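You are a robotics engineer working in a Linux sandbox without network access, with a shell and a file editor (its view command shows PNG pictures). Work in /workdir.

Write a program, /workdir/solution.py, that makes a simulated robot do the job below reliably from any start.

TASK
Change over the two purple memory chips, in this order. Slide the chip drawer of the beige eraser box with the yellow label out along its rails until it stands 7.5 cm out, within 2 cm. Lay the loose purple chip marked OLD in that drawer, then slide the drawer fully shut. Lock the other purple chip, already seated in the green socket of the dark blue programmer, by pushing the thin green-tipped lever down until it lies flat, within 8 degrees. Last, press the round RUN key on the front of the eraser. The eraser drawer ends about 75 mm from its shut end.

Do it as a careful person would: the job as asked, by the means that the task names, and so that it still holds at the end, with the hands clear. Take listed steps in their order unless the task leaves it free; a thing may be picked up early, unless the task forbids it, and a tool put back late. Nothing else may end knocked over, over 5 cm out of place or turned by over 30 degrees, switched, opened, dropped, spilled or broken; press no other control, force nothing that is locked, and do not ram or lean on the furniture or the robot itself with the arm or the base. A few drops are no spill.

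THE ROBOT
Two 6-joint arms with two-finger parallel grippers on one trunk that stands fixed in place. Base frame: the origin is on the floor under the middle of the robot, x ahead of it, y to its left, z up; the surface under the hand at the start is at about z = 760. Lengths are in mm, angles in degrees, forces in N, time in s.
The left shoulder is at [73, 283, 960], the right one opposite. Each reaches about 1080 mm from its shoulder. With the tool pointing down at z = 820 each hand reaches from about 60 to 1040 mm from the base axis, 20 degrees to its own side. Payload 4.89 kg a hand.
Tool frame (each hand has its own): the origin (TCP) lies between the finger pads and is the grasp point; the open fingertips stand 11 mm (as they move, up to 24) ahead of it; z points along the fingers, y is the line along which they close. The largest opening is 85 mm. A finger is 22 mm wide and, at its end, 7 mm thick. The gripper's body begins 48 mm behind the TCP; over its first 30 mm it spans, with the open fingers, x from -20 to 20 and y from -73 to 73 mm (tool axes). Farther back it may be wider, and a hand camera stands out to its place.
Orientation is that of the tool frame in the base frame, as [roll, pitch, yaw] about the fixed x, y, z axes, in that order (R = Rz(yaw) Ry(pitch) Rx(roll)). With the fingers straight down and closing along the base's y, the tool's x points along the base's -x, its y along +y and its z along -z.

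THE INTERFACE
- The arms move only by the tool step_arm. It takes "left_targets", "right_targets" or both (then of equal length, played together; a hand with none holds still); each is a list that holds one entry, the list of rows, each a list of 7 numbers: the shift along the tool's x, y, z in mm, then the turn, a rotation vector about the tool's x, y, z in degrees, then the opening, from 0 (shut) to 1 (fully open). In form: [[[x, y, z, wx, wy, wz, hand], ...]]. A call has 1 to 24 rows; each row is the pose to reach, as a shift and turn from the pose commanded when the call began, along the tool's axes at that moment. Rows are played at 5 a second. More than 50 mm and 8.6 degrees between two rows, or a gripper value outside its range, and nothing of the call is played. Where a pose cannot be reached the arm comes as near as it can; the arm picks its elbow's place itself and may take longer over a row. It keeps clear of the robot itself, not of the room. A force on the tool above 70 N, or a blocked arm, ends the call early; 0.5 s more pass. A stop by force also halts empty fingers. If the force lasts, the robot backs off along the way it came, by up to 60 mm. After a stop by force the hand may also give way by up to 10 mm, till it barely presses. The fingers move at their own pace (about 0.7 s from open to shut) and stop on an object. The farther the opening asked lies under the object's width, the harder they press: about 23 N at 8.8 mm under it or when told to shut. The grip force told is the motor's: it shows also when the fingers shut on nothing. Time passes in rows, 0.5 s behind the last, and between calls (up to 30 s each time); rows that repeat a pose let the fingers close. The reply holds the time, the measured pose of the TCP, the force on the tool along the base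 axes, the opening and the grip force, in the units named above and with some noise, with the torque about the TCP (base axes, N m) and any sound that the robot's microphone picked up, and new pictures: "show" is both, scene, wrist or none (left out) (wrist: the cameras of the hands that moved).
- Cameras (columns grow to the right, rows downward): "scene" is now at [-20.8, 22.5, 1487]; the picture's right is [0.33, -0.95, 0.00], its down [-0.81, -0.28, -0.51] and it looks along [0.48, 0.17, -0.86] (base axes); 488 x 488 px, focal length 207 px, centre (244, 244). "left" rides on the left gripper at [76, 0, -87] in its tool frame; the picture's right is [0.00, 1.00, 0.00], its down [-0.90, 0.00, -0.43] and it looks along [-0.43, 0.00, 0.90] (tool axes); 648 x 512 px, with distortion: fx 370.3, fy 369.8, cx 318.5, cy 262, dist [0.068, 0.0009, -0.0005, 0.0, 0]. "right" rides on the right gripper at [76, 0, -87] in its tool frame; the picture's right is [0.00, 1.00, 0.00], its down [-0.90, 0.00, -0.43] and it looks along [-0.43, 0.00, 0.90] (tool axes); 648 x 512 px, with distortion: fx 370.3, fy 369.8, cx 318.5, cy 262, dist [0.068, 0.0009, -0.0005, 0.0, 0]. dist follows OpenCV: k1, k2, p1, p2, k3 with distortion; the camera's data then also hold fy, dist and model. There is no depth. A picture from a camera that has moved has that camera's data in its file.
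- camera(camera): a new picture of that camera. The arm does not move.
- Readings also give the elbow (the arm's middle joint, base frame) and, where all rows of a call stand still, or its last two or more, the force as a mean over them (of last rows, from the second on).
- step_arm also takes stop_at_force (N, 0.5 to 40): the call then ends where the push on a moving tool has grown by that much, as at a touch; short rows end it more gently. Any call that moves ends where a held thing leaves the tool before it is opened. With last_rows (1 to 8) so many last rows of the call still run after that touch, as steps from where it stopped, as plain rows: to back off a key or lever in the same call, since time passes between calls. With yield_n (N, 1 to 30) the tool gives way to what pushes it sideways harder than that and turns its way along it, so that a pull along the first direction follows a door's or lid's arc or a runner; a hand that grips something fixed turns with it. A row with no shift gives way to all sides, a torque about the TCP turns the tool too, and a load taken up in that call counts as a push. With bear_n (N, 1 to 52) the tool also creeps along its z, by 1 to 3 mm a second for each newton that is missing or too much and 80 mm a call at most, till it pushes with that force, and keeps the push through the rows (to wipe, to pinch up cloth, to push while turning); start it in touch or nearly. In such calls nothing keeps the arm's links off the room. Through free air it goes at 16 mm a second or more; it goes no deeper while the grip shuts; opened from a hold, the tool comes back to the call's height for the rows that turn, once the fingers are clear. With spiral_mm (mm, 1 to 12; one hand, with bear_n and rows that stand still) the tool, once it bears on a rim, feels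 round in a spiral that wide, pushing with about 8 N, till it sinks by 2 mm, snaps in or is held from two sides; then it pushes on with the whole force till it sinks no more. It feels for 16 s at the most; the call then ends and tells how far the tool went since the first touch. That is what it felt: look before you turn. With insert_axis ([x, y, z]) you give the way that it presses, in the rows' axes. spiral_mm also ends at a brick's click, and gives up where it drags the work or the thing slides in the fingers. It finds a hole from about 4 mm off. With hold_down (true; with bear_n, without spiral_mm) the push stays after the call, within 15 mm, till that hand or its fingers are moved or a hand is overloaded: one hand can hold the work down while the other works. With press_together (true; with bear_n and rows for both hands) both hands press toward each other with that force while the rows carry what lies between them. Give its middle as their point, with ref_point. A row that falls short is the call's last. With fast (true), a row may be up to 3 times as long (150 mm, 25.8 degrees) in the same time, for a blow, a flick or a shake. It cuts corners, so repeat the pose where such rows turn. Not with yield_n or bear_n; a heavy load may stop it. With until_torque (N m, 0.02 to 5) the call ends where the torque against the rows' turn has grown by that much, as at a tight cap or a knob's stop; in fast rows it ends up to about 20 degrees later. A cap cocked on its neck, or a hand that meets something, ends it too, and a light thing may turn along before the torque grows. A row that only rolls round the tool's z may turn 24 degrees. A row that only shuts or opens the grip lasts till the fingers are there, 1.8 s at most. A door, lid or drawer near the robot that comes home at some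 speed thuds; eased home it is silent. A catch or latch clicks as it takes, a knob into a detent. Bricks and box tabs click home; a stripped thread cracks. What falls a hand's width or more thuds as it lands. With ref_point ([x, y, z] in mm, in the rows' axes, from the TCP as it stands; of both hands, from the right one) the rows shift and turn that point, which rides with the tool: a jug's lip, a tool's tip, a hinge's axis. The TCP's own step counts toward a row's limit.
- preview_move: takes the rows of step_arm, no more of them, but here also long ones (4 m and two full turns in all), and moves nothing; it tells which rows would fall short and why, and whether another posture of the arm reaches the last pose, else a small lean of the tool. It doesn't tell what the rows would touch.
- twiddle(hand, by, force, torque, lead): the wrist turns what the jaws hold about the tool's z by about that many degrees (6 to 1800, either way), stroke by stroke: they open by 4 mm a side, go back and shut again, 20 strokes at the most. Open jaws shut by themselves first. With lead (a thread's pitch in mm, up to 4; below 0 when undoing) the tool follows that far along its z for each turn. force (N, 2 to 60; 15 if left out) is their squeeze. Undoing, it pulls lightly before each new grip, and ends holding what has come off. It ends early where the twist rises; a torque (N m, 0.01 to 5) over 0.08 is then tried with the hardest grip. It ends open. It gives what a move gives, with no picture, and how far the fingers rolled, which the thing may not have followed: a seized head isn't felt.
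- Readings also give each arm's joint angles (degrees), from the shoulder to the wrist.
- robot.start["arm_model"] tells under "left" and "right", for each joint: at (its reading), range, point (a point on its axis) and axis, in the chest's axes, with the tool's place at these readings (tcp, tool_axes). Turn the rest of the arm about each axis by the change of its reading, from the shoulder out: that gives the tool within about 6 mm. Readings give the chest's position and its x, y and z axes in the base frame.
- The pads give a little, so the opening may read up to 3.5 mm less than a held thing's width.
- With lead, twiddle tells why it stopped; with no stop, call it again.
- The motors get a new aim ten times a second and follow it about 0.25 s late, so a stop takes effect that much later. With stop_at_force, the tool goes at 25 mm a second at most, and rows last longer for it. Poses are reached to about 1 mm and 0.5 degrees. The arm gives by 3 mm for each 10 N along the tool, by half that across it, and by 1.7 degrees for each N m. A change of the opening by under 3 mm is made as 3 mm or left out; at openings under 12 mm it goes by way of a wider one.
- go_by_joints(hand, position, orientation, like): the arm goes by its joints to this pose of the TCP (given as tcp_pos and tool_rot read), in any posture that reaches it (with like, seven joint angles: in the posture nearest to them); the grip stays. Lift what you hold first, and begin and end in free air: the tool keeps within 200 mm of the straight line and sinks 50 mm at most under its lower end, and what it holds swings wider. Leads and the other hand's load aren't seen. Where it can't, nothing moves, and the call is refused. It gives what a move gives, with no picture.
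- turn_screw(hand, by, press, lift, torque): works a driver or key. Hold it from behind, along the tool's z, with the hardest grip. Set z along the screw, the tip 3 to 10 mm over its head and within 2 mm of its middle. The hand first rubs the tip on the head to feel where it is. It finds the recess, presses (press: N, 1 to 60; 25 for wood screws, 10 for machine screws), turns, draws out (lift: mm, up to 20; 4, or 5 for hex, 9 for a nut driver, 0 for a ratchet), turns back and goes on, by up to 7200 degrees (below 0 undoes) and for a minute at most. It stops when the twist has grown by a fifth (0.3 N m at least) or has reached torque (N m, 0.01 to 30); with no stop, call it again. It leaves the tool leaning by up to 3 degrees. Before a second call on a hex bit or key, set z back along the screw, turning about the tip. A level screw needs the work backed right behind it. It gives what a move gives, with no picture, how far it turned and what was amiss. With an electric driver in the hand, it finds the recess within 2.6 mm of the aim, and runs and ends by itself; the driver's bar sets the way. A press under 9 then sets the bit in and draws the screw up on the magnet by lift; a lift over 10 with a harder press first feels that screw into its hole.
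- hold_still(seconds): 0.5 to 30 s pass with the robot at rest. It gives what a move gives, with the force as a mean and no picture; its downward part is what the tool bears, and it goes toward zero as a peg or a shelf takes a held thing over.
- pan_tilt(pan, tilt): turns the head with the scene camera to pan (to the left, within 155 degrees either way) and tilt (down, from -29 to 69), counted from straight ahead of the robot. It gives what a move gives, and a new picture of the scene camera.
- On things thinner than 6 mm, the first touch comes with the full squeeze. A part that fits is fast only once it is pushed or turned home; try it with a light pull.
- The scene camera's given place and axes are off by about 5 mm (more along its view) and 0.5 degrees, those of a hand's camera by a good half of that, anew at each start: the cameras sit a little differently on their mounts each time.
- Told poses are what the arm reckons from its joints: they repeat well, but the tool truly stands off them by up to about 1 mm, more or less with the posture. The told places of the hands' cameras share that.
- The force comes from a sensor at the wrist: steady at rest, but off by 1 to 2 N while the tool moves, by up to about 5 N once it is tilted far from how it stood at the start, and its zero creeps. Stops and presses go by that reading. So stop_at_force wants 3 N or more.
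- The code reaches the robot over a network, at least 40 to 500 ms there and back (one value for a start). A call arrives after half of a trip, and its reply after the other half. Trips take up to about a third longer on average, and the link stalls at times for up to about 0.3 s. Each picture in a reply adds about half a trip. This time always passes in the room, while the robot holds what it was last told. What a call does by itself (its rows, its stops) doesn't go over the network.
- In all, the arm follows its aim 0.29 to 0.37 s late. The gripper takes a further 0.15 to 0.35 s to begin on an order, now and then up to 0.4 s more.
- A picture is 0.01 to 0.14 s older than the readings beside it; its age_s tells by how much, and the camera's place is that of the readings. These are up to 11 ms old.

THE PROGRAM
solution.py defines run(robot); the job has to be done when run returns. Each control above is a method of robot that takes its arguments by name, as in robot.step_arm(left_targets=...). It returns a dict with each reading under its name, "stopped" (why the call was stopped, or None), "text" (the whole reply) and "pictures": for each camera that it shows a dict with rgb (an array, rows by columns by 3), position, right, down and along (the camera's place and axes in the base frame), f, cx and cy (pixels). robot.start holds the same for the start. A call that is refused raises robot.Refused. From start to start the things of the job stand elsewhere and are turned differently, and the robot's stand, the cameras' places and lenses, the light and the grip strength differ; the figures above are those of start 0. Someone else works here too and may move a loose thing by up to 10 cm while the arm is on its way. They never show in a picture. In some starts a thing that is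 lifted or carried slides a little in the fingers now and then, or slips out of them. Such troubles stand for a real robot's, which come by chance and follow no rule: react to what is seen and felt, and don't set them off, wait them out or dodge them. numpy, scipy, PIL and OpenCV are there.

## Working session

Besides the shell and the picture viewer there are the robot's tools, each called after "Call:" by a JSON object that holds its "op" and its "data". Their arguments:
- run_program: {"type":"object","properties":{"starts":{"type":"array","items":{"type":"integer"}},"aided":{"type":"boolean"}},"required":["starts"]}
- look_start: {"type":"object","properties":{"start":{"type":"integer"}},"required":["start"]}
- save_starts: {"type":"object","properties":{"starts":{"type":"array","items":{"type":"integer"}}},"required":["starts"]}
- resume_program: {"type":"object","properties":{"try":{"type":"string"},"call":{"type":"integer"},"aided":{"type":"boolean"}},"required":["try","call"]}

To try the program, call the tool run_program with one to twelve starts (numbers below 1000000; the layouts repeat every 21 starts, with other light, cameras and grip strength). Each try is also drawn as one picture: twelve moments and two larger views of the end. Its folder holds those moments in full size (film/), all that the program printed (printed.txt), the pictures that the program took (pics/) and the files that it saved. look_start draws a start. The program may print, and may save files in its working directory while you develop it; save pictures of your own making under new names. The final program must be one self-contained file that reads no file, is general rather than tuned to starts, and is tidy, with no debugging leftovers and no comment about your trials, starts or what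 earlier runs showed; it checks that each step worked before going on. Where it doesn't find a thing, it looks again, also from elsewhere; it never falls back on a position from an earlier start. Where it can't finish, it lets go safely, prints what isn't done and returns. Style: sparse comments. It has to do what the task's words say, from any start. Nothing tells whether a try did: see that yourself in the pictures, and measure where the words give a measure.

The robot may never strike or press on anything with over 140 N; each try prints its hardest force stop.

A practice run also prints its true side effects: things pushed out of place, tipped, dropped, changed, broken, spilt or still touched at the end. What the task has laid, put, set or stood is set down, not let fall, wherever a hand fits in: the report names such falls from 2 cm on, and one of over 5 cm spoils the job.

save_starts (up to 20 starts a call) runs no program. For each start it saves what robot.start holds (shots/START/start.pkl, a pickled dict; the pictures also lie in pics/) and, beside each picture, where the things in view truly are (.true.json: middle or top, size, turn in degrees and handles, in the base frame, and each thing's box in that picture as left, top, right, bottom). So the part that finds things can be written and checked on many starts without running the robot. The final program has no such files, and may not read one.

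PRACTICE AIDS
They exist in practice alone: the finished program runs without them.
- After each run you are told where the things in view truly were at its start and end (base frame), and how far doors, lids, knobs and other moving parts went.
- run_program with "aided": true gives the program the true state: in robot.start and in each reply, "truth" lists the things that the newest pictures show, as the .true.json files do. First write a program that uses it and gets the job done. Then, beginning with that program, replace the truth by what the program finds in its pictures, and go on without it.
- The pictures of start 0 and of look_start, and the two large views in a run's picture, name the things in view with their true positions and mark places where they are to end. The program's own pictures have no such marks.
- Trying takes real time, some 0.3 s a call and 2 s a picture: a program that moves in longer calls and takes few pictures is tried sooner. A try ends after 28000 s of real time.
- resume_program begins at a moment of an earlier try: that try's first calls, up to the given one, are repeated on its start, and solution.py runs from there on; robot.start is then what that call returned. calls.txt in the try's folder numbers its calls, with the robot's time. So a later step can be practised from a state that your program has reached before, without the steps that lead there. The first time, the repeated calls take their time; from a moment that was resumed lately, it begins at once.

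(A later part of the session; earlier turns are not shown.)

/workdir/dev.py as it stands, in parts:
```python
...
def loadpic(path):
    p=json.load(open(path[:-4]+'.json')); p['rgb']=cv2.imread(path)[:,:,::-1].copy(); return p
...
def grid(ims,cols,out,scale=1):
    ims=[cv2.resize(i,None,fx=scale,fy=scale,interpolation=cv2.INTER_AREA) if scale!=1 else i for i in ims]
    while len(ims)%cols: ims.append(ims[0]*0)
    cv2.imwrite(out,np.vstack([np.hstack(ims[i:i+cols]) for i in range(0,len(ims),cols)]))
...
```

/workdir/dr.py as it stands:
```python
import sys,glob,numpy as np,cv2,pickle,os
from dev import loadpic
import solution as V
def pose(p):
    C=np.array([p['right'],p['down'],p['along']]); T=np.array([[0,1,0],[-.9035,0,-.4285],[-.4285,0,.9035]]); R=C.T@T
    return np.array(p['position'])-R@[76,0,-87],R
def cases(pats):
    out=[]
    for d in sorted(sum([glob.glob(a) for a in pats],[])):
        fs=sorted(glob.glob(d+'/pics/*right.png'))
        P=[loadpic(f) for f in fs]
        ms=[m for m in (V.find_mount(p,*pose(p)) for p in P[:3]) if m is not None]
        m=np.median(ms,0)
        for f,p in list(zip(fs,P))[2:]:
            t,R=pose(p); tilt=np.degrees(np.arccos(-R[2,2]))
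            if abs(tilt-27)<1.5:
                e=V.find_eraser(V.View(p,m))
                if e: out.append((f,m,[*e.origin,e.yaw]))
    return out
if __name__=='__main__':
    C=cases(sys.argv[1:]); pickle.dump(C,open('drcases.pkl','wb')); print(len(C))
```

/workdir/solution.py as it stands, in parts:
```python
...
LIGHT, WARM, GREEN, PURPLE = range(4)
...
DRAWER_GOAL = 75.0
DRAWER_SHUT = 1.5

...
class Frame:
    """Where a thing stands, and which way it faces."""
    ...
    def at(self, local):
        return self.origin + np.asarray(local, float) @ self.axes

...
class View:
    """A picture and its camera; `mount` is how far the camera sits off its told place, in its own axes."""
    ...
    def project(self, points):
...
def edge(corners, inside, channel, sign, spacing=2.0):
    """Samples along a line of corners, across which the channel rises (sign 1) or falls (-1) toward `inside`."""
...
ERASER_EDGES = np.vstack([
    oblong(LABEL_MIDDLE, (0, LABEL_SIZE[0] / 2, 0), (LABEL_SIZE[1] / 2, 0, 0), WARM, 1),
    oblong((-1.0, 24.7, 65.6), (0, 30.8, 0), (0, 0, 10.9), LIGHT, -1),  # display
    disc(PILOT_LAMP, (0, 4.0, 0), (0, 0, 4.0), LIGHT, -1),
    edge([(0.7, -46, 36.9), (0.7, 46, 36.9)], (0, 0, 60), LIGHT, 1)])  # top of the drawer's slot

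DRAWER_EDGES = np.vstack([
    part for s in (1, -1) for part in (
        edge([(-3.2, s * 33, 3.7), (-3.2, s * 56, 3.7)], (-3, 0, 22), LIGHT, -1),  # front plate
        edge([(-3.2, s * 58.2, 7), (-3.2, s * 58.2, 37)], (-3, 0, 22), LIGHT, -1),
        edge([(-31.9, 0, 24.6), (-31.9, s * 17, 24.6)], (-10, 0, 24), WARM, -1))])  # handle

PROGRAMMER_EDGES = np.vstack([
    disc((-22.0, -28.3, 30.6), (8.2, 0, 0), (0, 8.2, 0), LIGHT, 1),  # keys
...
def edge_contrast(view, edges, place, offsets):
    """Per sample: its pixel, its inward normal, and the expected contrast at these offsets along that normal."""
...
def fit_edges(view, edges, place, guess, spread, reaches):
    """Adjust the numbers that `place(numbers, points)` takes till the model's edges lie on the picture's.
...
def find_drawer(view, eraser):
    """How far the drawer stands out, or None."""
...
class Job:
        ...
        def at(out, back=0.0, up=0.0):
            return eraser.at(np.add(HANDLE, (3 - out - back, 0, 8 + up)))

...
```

View /workdir/v/s.png

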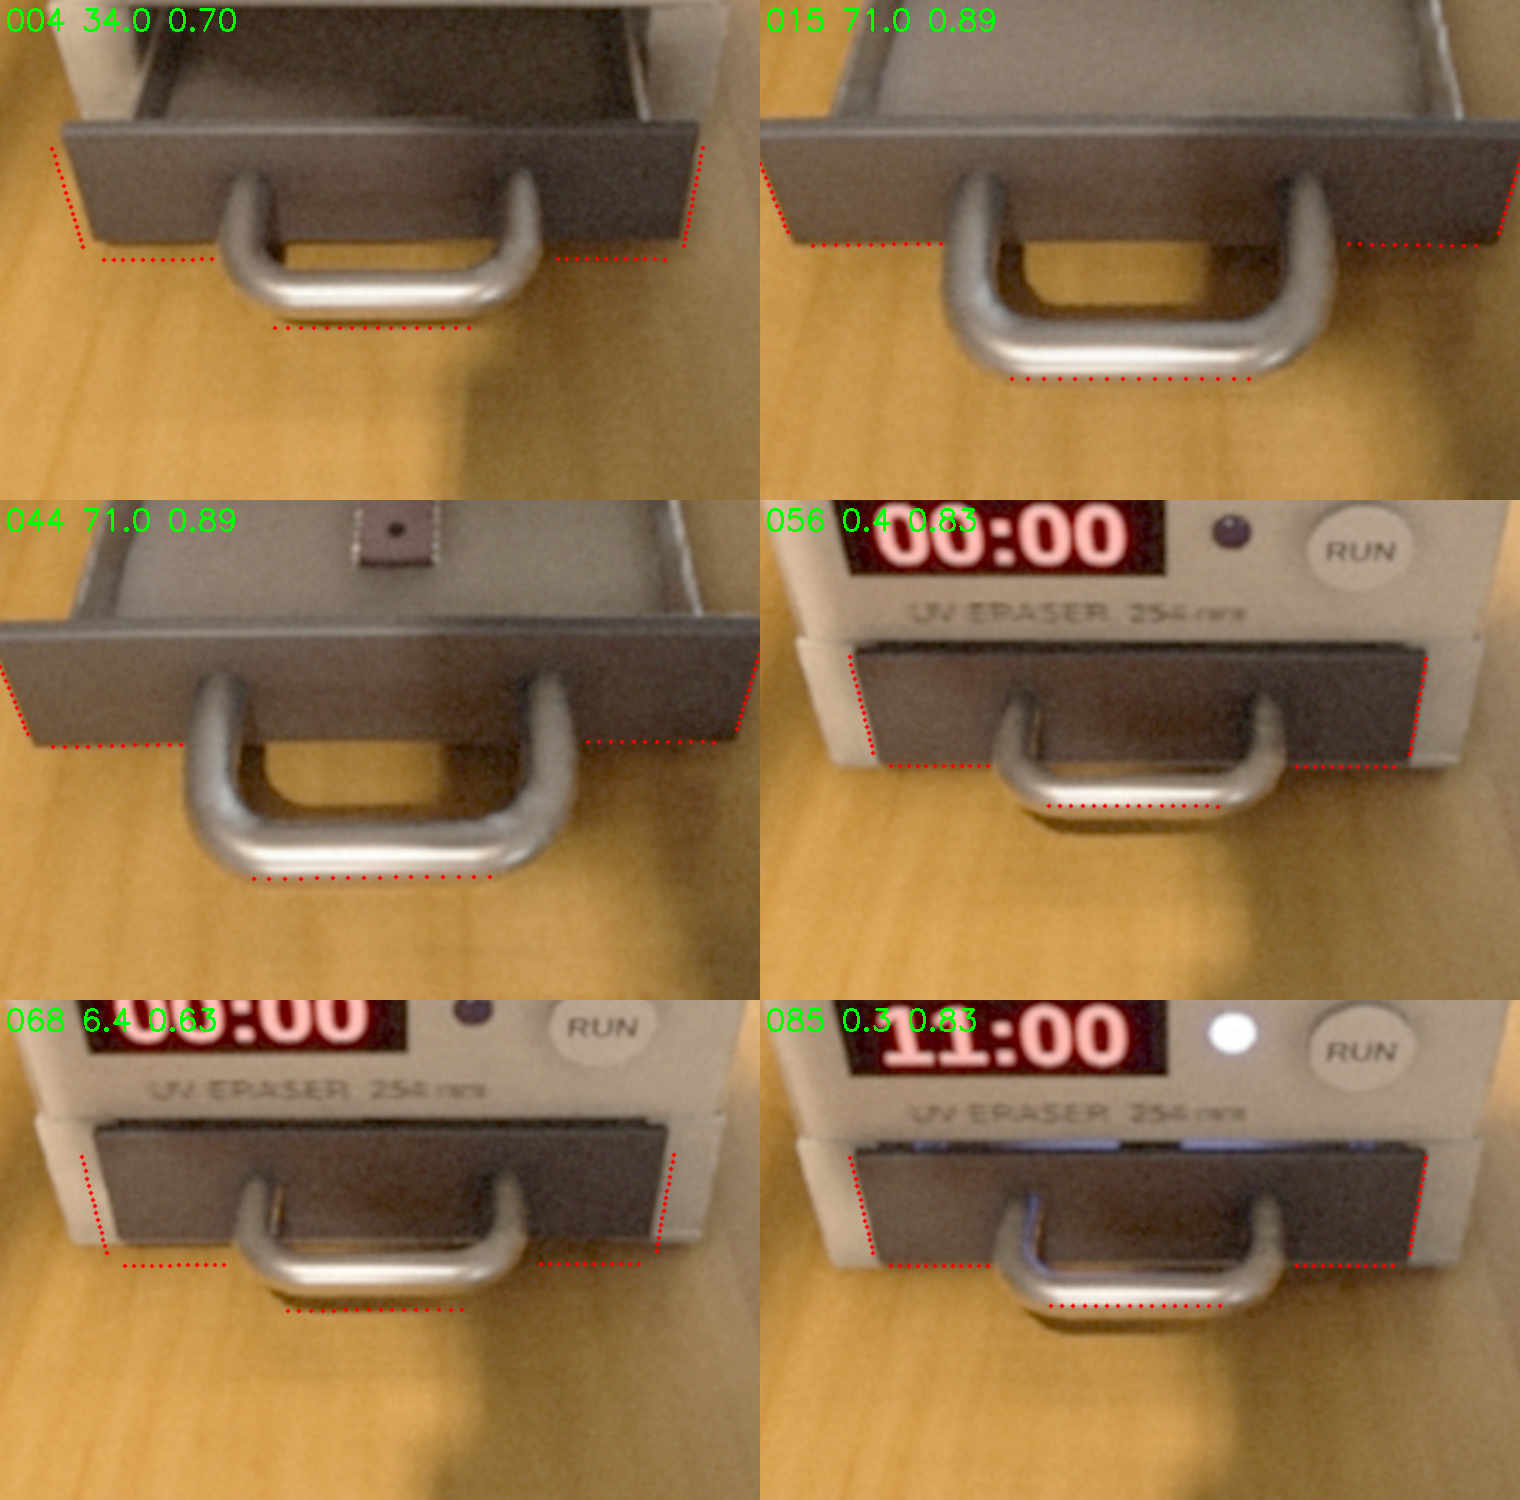

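```bash
cd /workdir; ls runs/008_start67 runs/006_start1; python dr.py 'runs/006*' 'runs/007*' 'runs/008*'
cat > dr3.py <<'EOF'
import pickle,numpy as np,cv2
from dev import loadpic,grid
import solution as V
from solution import *
C=pickle.load(open('drcases.pkl','rb'))
def both(f): return np.vstack([p for s in (1,-1) for p in f(s)])
parts={
 'botL':both(lambda s:[edge([(-3.2, s * 33, 3.7), (-3.2, s * 56, 3.7)], (-3, 0, 22), LIGHT, -1)]),
 'botW':both(lambda s:[edge([(-3.2, s * 33, 3.7), (-3.2, s * 56, 3.7)], (-3, 0, 22), WARM, -1)]),
 'botP':both(lambda s:[edge([(-3.2, s * 33, 3.7), (-3.2, s * 56, 3.7)], (-3, 0, 22), PURPLE, 1)]),
 'sideL':both(lambda s:[edge([(-3.2, s * 58.2, 7), (-3.2, s * 58.2, 37)], (-3, 0, 22), LIGHT, -1)]),
 'sideW':both(lambda s:[edge([(-3.2, s * 58.2, 7), (-3.2, s * 58.2, 37)], (-3, 0, 22), WARM, -1)]),
 'hW':both(lambda s:[edge([(-31.9, 0, 24.6), (-31.9, s * 17, 24.6)], (-10, 0, 24), WARM, -1)]),
 'hP':both(lambda s:[edge([(-31.9, 0, 24.6), (-31.9, s * 17, 24.6)], (-10, 0, 24), PURPLE, 1)]),
 'hinL':both(lambda s:[edge([(-27, 0, 28), (-27, s * 15, 28)], (-40, 0, 28), LIGHT, 1)]),
 'topL':both(lambda s:[edge([(0, 0, 40), (0, s * 45, 40)], (-10, 0, 40), LIGHT, 1)]),
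}
outs=np.arange(-6,90,.25)
rows={k:[] for k in parts}; names=[]
for f,m,e in C:
    p=loadpic(f); v=V.View(p,m); er=V.Frame(*e)
    o=V.find_drawer(v,er); names.append((f,o))
    for k,E in parts.items():
        rows[k].append([np.mean(edge_contrast(v,E,lambda q:v.project(er.at(q-[x,0,0])),np.arange(-4,4.1,.5))[2][:,8]) for x in outs])
pickle.dump((rows,names,outs),open('drrows.pkl','wb'))
EOF
time python dr3.py
cat > dr4.py <<'EOF'
import pickle,numpy as np,cv2
rows,names,outs=pickle.load(open('drrows.pkl','rb'))
o=np.array([n[1] if n[1] is not None else 0 for n in names]); idx=np.argsort(o)
ims=[]
for k,r in rows.items():
    r=np.array(r)[idx]
    im=np.zeros((*r.shape,3),np.uint8); im[...,1]=np.clip(r*25,0,255); im[...,2]=np.clip(-r*25,0,255)
    im=cv2.resize(im,None,fx=1.33,fy=3,interpolation=cv2.INTER_NEAREST); im[:,-2:]=255; im[-2:]=255
    cv2.putText(im,k,(400,25),0,.8,(255,255,255),2); ims.append(im)
from dev import grid
grid(ims,3,'v/s.png'); print(len(o))
EOF
python dr4.py
```

```text
runs/006_start1:
calls.txt
film
film.png
log.txt
pics
printed.txt
rec.pkl
solution.py

runs/008_start67:
calls.txt
film
film.png
pics
printed.txt
solution.py
104
104/workdir/dr.py:15: RuntimeWarning: invalid value encountered in arccos
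  t,R=pose(p); tilt=np.degrees(np.arccos(-R[2,2]))

real	1m20.606s
user	1m19.842s
sys	0m0.274s
```

View /workdir/v/s.png

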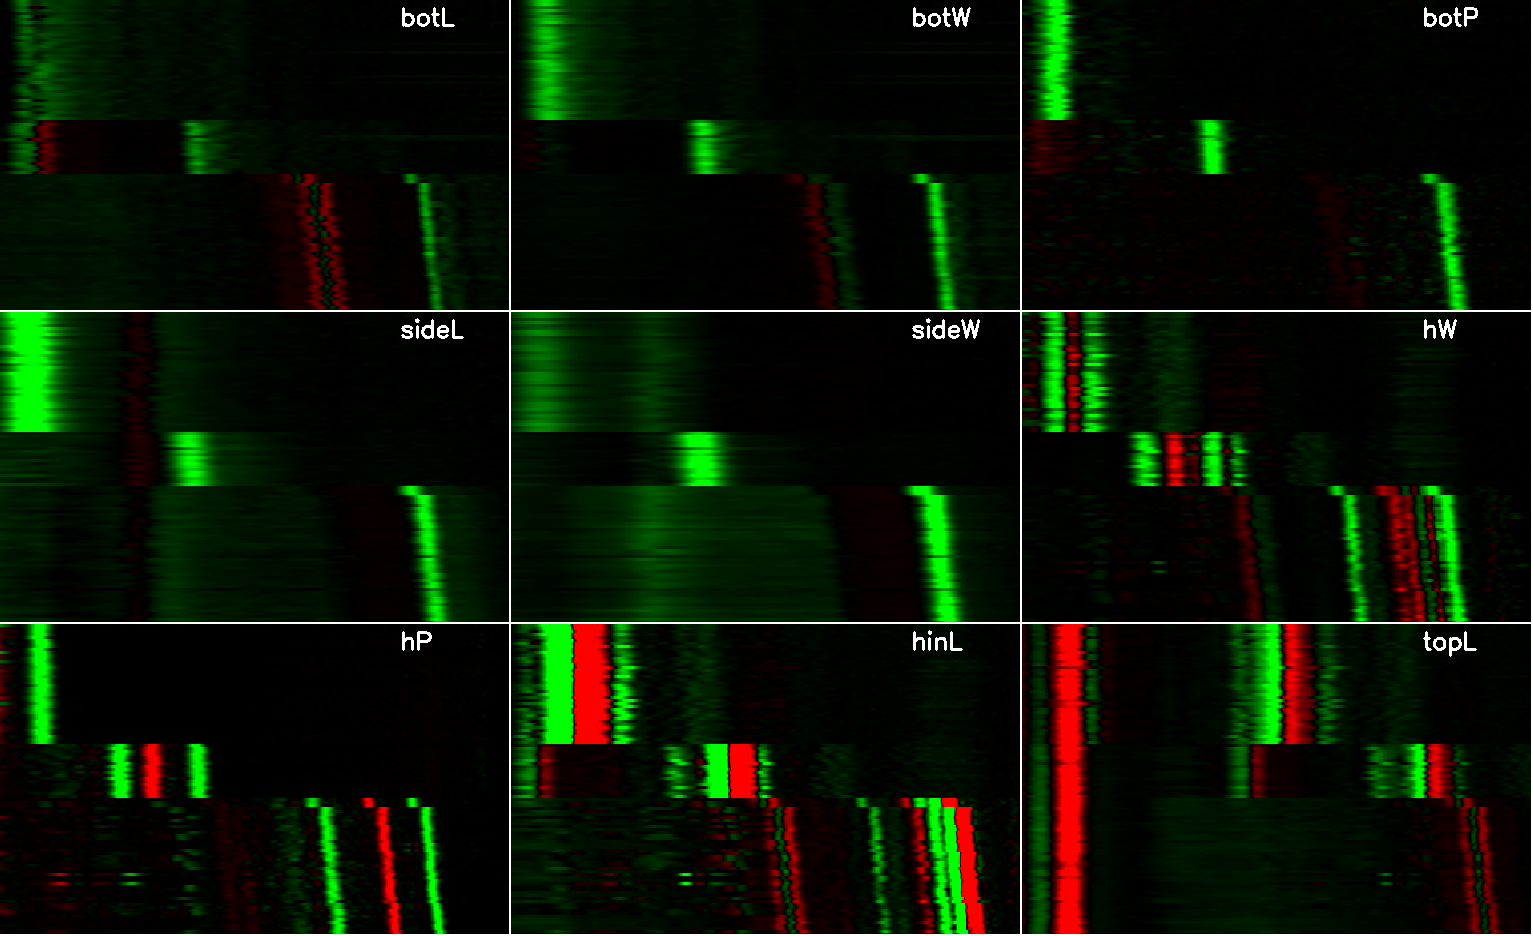

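```bash
cd /workdir; cat > dr5.py <<'EOF'
import pickle,numpy as np,cv2
rows,names,outs=pickle.load(open('drrows.pkl','rb'))
o=np.array([n[1] for n in names])
for lo,hi in ((-5,10),(20,40),(60,90)):
    sel=np.where((o>lo)&(o<hi))[0]
    for k in ('botP','hP','sideL','botL'):
        r=np.array(rows[k])[sel]
        pk=[];
        for i,x in zip(sel,r):
            c=0 if lo<0 else 30 if lo<30 else o[i]
            w=np.abs(outs-c)<4; j=np.argmax(np.where(w,x,-9)); pk.append((outs[j]-c,x[j]))
        pk=np.array(pk); print(lo,k,len(sel),'off mean %.2f sd %.2f min %.2f max %.2f'%(pk[:,0].mean(),pk[:,0].std(),pk[:,0].min(),pk[:,0].max()),'strength min %.1f'%pk[:,1].min())
EOF
python dr5.py
```

```text
-5 botP 40 off mean 0.31 sd 0.48 min -0.75 max 1.25 strength min 8.5
-5 hP 40 off mean 1.51 sd 0.25 min 1.00 max 2.00 strength min 10.1
-5 sideL 40 off mean -0.49 sd 0.41 min -1.50 max 0.25 strength min 10.0
-5 botL 40 off mean 0.27 sd 1.91 min -2.00 max 3.50 strength min 2.2
20 botP 18 off mean -0.53 sd 0.25 min -1.00 max -0.25 strength min 6.7
20 hP 18 off mean 1.03 sd 0.22 min 0.50 max 1.50 strength min 9.9
20 sideL 18 off mean -0.28 sd 0.41 min -1.00 max 0.50 strength min 6.0
20 botL 18 off mean 0.60 sd 0.36 min 0.00 max 1.25 strength min 1.8
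60 botP 46 off mean -0.44 sd 0.25 min -1.16 max 0.07 strength min 5.6
60 hP 46 off mean 0.33 sd 0.12 min 0.07 max 0.58 strength min 10.0
60 sideL 46 off mean 0.00 sd 0.21 min -0.38 max 0.48 strength min 4.4
60 botL 46 off mean 0.03 sd 0.11 min -0.16 max 0.33 strength min 3.1
```

```bash
cd /workdir; cp solution.py sol_v008.py; python - <<'EOF'
s=open('solution.py').read()
old=s[s.index('DRAWER_EDGES = np.vstack(['):s.index('PROGRAMMER_EDGES = ')]
new='''DRAWER_EDGES = np.vstack([  # against the bench they are told by tint, which shadows leave as it is
    part for s in (1, -1) for part in (
        edge([(-3.2, s * 33, 3.7), (-3.2, s * 56, 3.7)], (-3, 0, 22), PURPLE, 1),  # front plate
        edge([(-3.0, s * 58.2, 7), (-3.0, s * 58.2, 37)], (-3, 0, 22), LIGHT, -1),
        edge([(-33.1, 0, 24.6), (-33.1, s * 17, 24.6)], (-10, 0, 24), PURPLE, 1))])  # handle

'''
open('solution.py','w').write(s.replace(old,new))
EOF
cat > dr6.py <<'EOF'
import pickle,numpy as np,cv2
from dev import loadpic
import solution as V
from solution import *
C=pickle.load(open('drcases.pkl','rb'))
R=[]
for f,m,e in C:
    p=loadpic(f); v=V.View(p,m); er=V.Frame(*e)
    def place(out, points): return v.project(er.at(points - [out[0], 0, 0]))
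    gs=np.arange(-2.0,95)
    sc=np.array([np.clip(edge_contrast(v,DRAWER_EDGES,lambda q:place([g],q),np.arange(-4,4.1,.5))[2][:,6:11].max(1),0,4).mean() for g in gs])
    g=gs[sc.argmax()]
    (o,),sh=fit_edges(v,DRAWER_EDGES,place,[g],5.0,(3,2))
    R.append((o,sh,sc.max(),sc[np.abs(gs-o)>4].max()))
    if 'start67' in f: print(f,np.round(R[-1],2))
R=np.array(R)
for lo,hi in ((-9,10),(10,40),(40,99)):
    r=R[(R[:,0]>lo)&(R[:,0]<hi)]
    print(len(r),'out',r[:,0].min().round(2),r[:,0].mean().round(2),r[:,0].max().round(2),'share min',r[:,1].min().round(2),'score min',r[:,2].min().round(2),'second max',r[:,3].max().round(2))
EOF
python dr6.py
```

```text
runs/008_start67/pics/004_right.png [29.93  1.    4.    1.85]
runs/008_start67/pics/015_right.png [70.22  0.86  4.    1.48]
runs/008_start67/pics/043_right.png [70.27  0.86  3.94  1.58]
runs/008_start67/pics/044_right.png [70.3   0.87  4.    1.45]
runs/008_start67/pics/056_right.png [0.31 1.   4.   1.93]
runs/008_start67/pics/068_right.png [0.29 0.99 4.   2.01]
runs/008_start67/pics/069_right.png [0.69 1.   4.   1.97]
runs/008_start67/pics/079_right.png [0.43 1.   4.   1.97]
runs/008_start67/pics/085_right.png [0.42 0.96 4.   2.11]
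40 out -0.39 0.25 0.9 share min 0.83 score min 3.99 second max 2.62
18 out 29.36 29.74 30.29 share min 0.9 score min 3.72 second max 2.41
46 out 70.22 73.76 75.72 share min 0.59 score min 3.57 second max 1.77
```

```bash
cd /workdir; python - <<'EOF'
s=open('solution.py').read()
s=s.replace("edge([(-3.2, s * 33, 3.7), (-3.2, s * 56, 3.7)]","edge([(-2.8, s * 33, 3.7), (-2.8, s * 56, 3.7)]")
s=s.replace("edge([(-33.1, 0, 24.6), (-33.1, s * 17, 24.6)]","edge([(-31.2, 0, 22.0), (-31.2, s * 17, 22.0)]")
s=s.replace("edge([(-3.0, s * 58.2, 7), (-3.0, s * 58.2, 37)]","edge([(-3.1, s * 58.2, 7), (-3.1, s * 58.2, 37)]")
open('solution.py','w').write(s)
EOF
python dr6.py
```

```text
runs/008_start67/pics/004_right.png [30.26  0.94  4.    2.11]
runs/008_start67/pics/015_right.png [70.95  0.96  3.99  1.57]
runs/008_start67/pics/043_right.png [71.03  0.93  3.99  1.61]
runs/008_start67/pics/044_right.png [70.99  0.91  4.    1.46]
runs/008_start67/pics/056_right.png [0.29 1.   4.   1.98]
runs/008_start67/pics/068_right.png [0.45 0.99 4.   2.02]
runs/008_start67/pics/069_right.png [0.77 1.   4.   2.14]
runs/008_start67/pics/079_right.png [0.29 1.   4.   1.98]
runs/008_start67/pics/085_right.png [0.29 0.93 4.   2.08]
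40 out -0.42 0.27 1.38 share min 0.61 score min 3.96 second max 2.55
18 out 29.51 29.9 30.39 share min 0.91 score min 3.69 second max 2.27
46 out 70.95 74.41 76.32 share min 0.86 score min 3.58 second max 1.77
```

```bash
cd /workdir; cat >> dr6.py <<'EOF'
for (f,m,e),r in zip(C,R):
    if r[0]<10 and (r[0]>.7 or r[1]<.85): print(f,r.round(2),np.round(e,1))
EOF
python dr6.py | tail -n +13
```

```text
runs/006_start1/pics/046_right.png [0.98 0.86 4.   2.19] [9.126e+02 8.010e+01 7.598e+02 4.000e-01]
runs/006_start20/pics/047_right.png [1.32 0.94 3.96 1.66] [ 8.108e+02  1.302e+02  7.592e+02 -2.000e-01]
runs/006_start26/pics/047_right.png [-0.19  0.83  4.    2.4 ] [ 9.115e+02 -1.920e+01  7.589e+02 -5.000e-01]
runs/006_start3/pics/048_right.png [0.13 0.79 4.   2.08] [ 8.621e+02 -2.020e+01  7.587e+02 -2.000e-01]
runs/006_start34/pics/057_right.png [1.38 0.61 4.   1.6 ] [9.107e+02 2.920e+01 7.590e+02 3.000e-01]
runs/007_start45/pics/067_right.png [0.55 0.83 4.   2.08] [861.  -19.1 759.8   0. ]
runs/007_start59/pics/068_right.png [-0.1   0.84  4.    2.38] [ 9.620e+02  3.050e+01  7.611e+02 -2.000e-01]
runs/008_start63/pics/068_right.png [-0.26  0.84  4.    2.49] [811.7 132.2 760.3  -0.9]
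runs/008_start63/pics/075_right.png [0.13 0.84 4.   2.2 ] [ 8.127e+02  1.320e+02  7.606e+02 -6.000e-01]
runs/008_start65/pics/054_right.png [0.91 1.   4.   1.95] [ 9.109e+02  2.950e+01  7.603e+02 -1.000e-01]
runs/008_start65/pics/073_right.png [0.37 0.84 4.   2.02] [ 9.110e+02  2.940e+01  7.605e+02 -1.000e-01]
runs/008_start67/pics/069_right.png [0.77 1.   4.   2.14] [ 9.111e+02  8.070e+01  7.595e+02 -2.000e-01]
runs/008_start69/pics/067_right.png [0.02 0.84 4.   1.84] [ 9.109e+02  3.130e+01  7.608e+02 -3.000e-01]
runs/008_start69/pics/074_right.png [-0.08  0.83  4.    2.37] [ 9.110e+02  3.150e+01  7.609e+02 -3.000e-01]
runs/008_start72/pics/070_right.png [-0.14  0.8   4.    2.48] [ 9.112e+02  3.220e+01  7.595e+02 -8.000e-01]
runs/008_start72/pics/088_right.png [-0.29  0.84  4.    2.53] [ 9.109e+02  3.240e+01  7.594e+02 -9.000e-01]
```

```bash
cd /workdir; cat > dr7.py <<'EOF'
import pickle,numpy as np,cv2
from dev import loadpic,grid
import solution as V
C=pickle.load(open('drcases.pkl','rb'))
ims=[]
for f,m,e in C:
    if not any(k in f for k in ('start20/pics/047','start34/pics/057','start1/pics/046','start65/pics/054')): continue
    p=loadpic(f); v=V.View(p,m); er=V.Frame(*e)
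    def place(out, points): return v.project(er.at(points - [out[0], 0, 0]))
    o=V.find_drawer(v,er)
    im=cv2.resize(p['rgb'][:,:,::-1],None,fx=3,fy=3,interpolation=cv2.INTER_CUBIC)
    im=(255*(im/255.)**.6).astype(np.uint8)
    q=(place([o],V.DRAWER_EDGES[:,:3])+.5)*3-.5
    for a in q: cv2.circle(im,tuple(np.round(a).astype(int)),2,(0,0,255),-1)
    for a in (place([0],V.ERASER_EDGES[:,:3])+.5)*3-.5: cv2.circle(im,tuple(np.round(a).astype(int)),2,(0,255,0),-1)
    c=q.mean(0).astype(int)
    im=cv2.getRectSubPix(im,(760,500),(float(c[0]),float(c[1])+100))[::-1,::-1].copy()
    cv2.putText(im,f'{f[5:-10]} {o:.1f}',(5,30),0,1,(0,255,0),2)
    ims.append(im); print(f,m.round(1))
grid(ims,2,'v/s.png')
EOF
python dr7.py; tail -5 runs/006_start34/log.txt | cut -c1-400
```

```text
runs/006_start1/pics/046_right.png [0.6 1.6 2.1]
runs/006_start20/pics/047_right.png [ 0.5 -1.3  7.2]
runs/006_start34/pics/057_right.png [-1.  -0.6  2.9]
runs/008_start65/pics/054_right.png [-0.5 -2.3  3.6]
move [695.6 -22.  831.7] -> [695.0, -22.4, 832.3] [-179.9, 0.1, 180.0] F [0.4, 0.4, 0.4] w 0.0 33.9 stop None t 95.9
move [694.  -22.  821.6] -> [694.3, -21.6, 821.8] [179.6, -0.1, -180.0] F [0.7, 0.8, 2.3] w 0.0 34.1 stop None t 98.3
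move [700. -22. 860.] -> [700.1, -21.9, 859.2] [-179.9, 0.1, 180.0] F [-0.1, 0.3, -0.2] w 0.0 33.9 stop None t 99.4
move [725. -50. 865.] -> [725.2, -50.0, 864.8] [-179.9, 14.8, -179.9] F [-0.2, 0.6, 0.1] w 85.2 0.0 stop None t 101.1
LOOK P88 [950.0, 29.0, 774.0] 90.0 0
```

View /workdir/v/s.png

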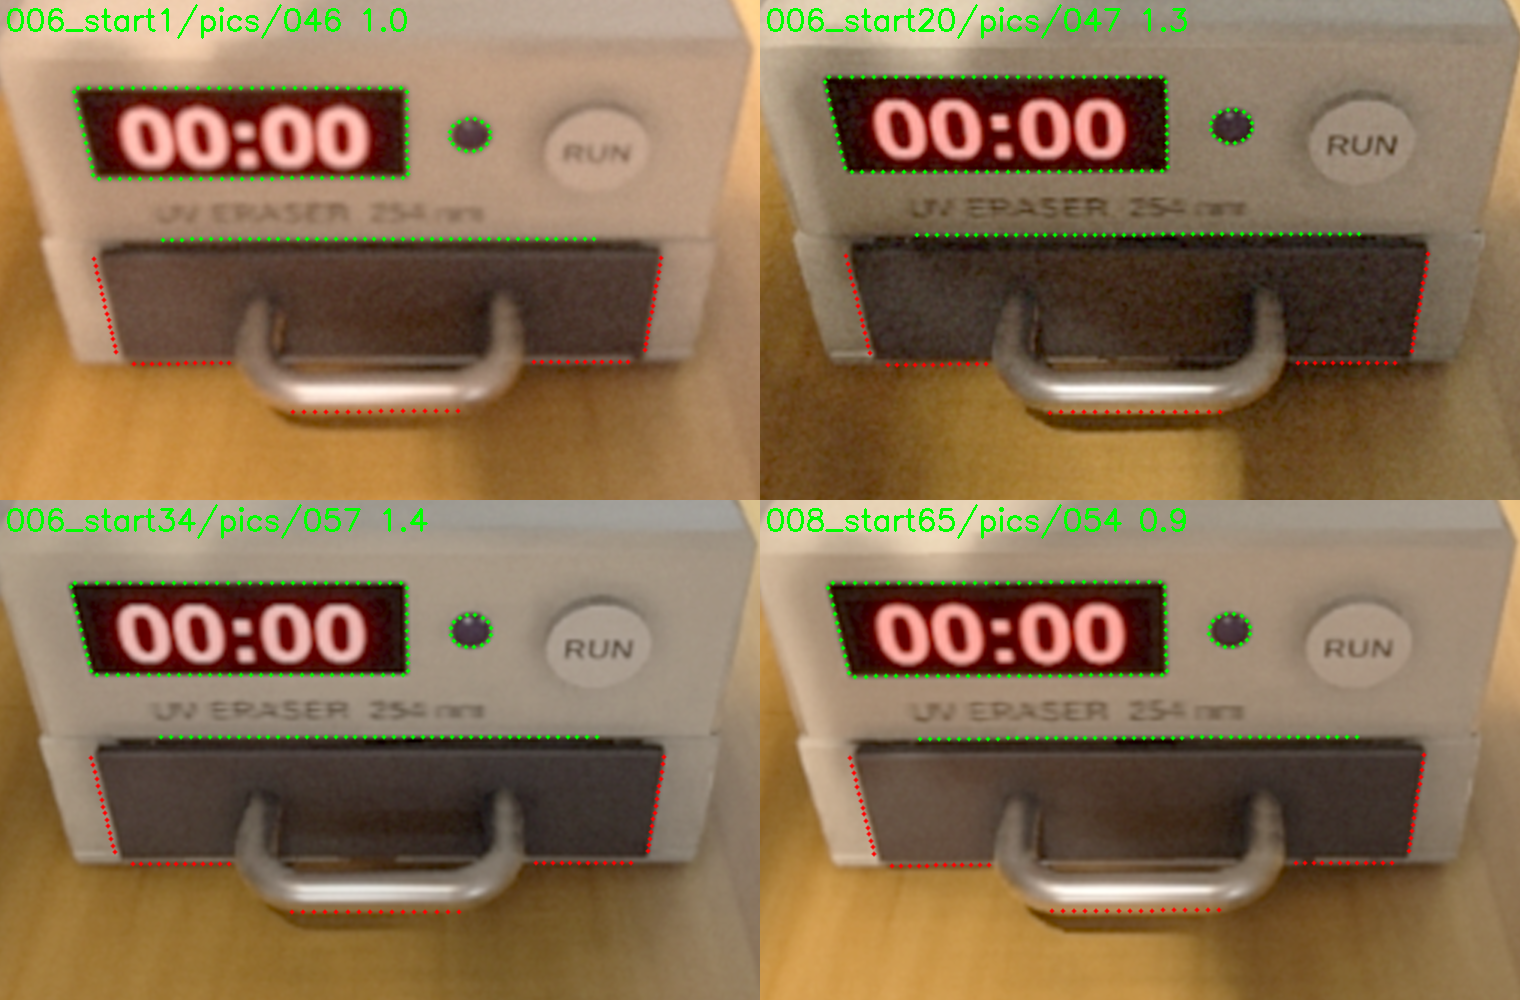

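```bash
cd /workdir; sed -i 's/^DRAWER_SHUT = 1.5/DRAWER_SHUT = 2.0/' solution.py; grep -n "DRAWER_SHUT\|DRAWER_EDGES = " -A0 solution.py; python -c "import solution"
```

```text
24:DRAWER_SHUT = 2.0
--
202:DRAWER_EDGES = np.vstack([  # against the bench they are told by tint, which shadows leave as it is
--
559:        if self.drawer_out > DRAWER_SHUT:
--
565:        if self.drawer_out > DRAWER_SHUT:
```

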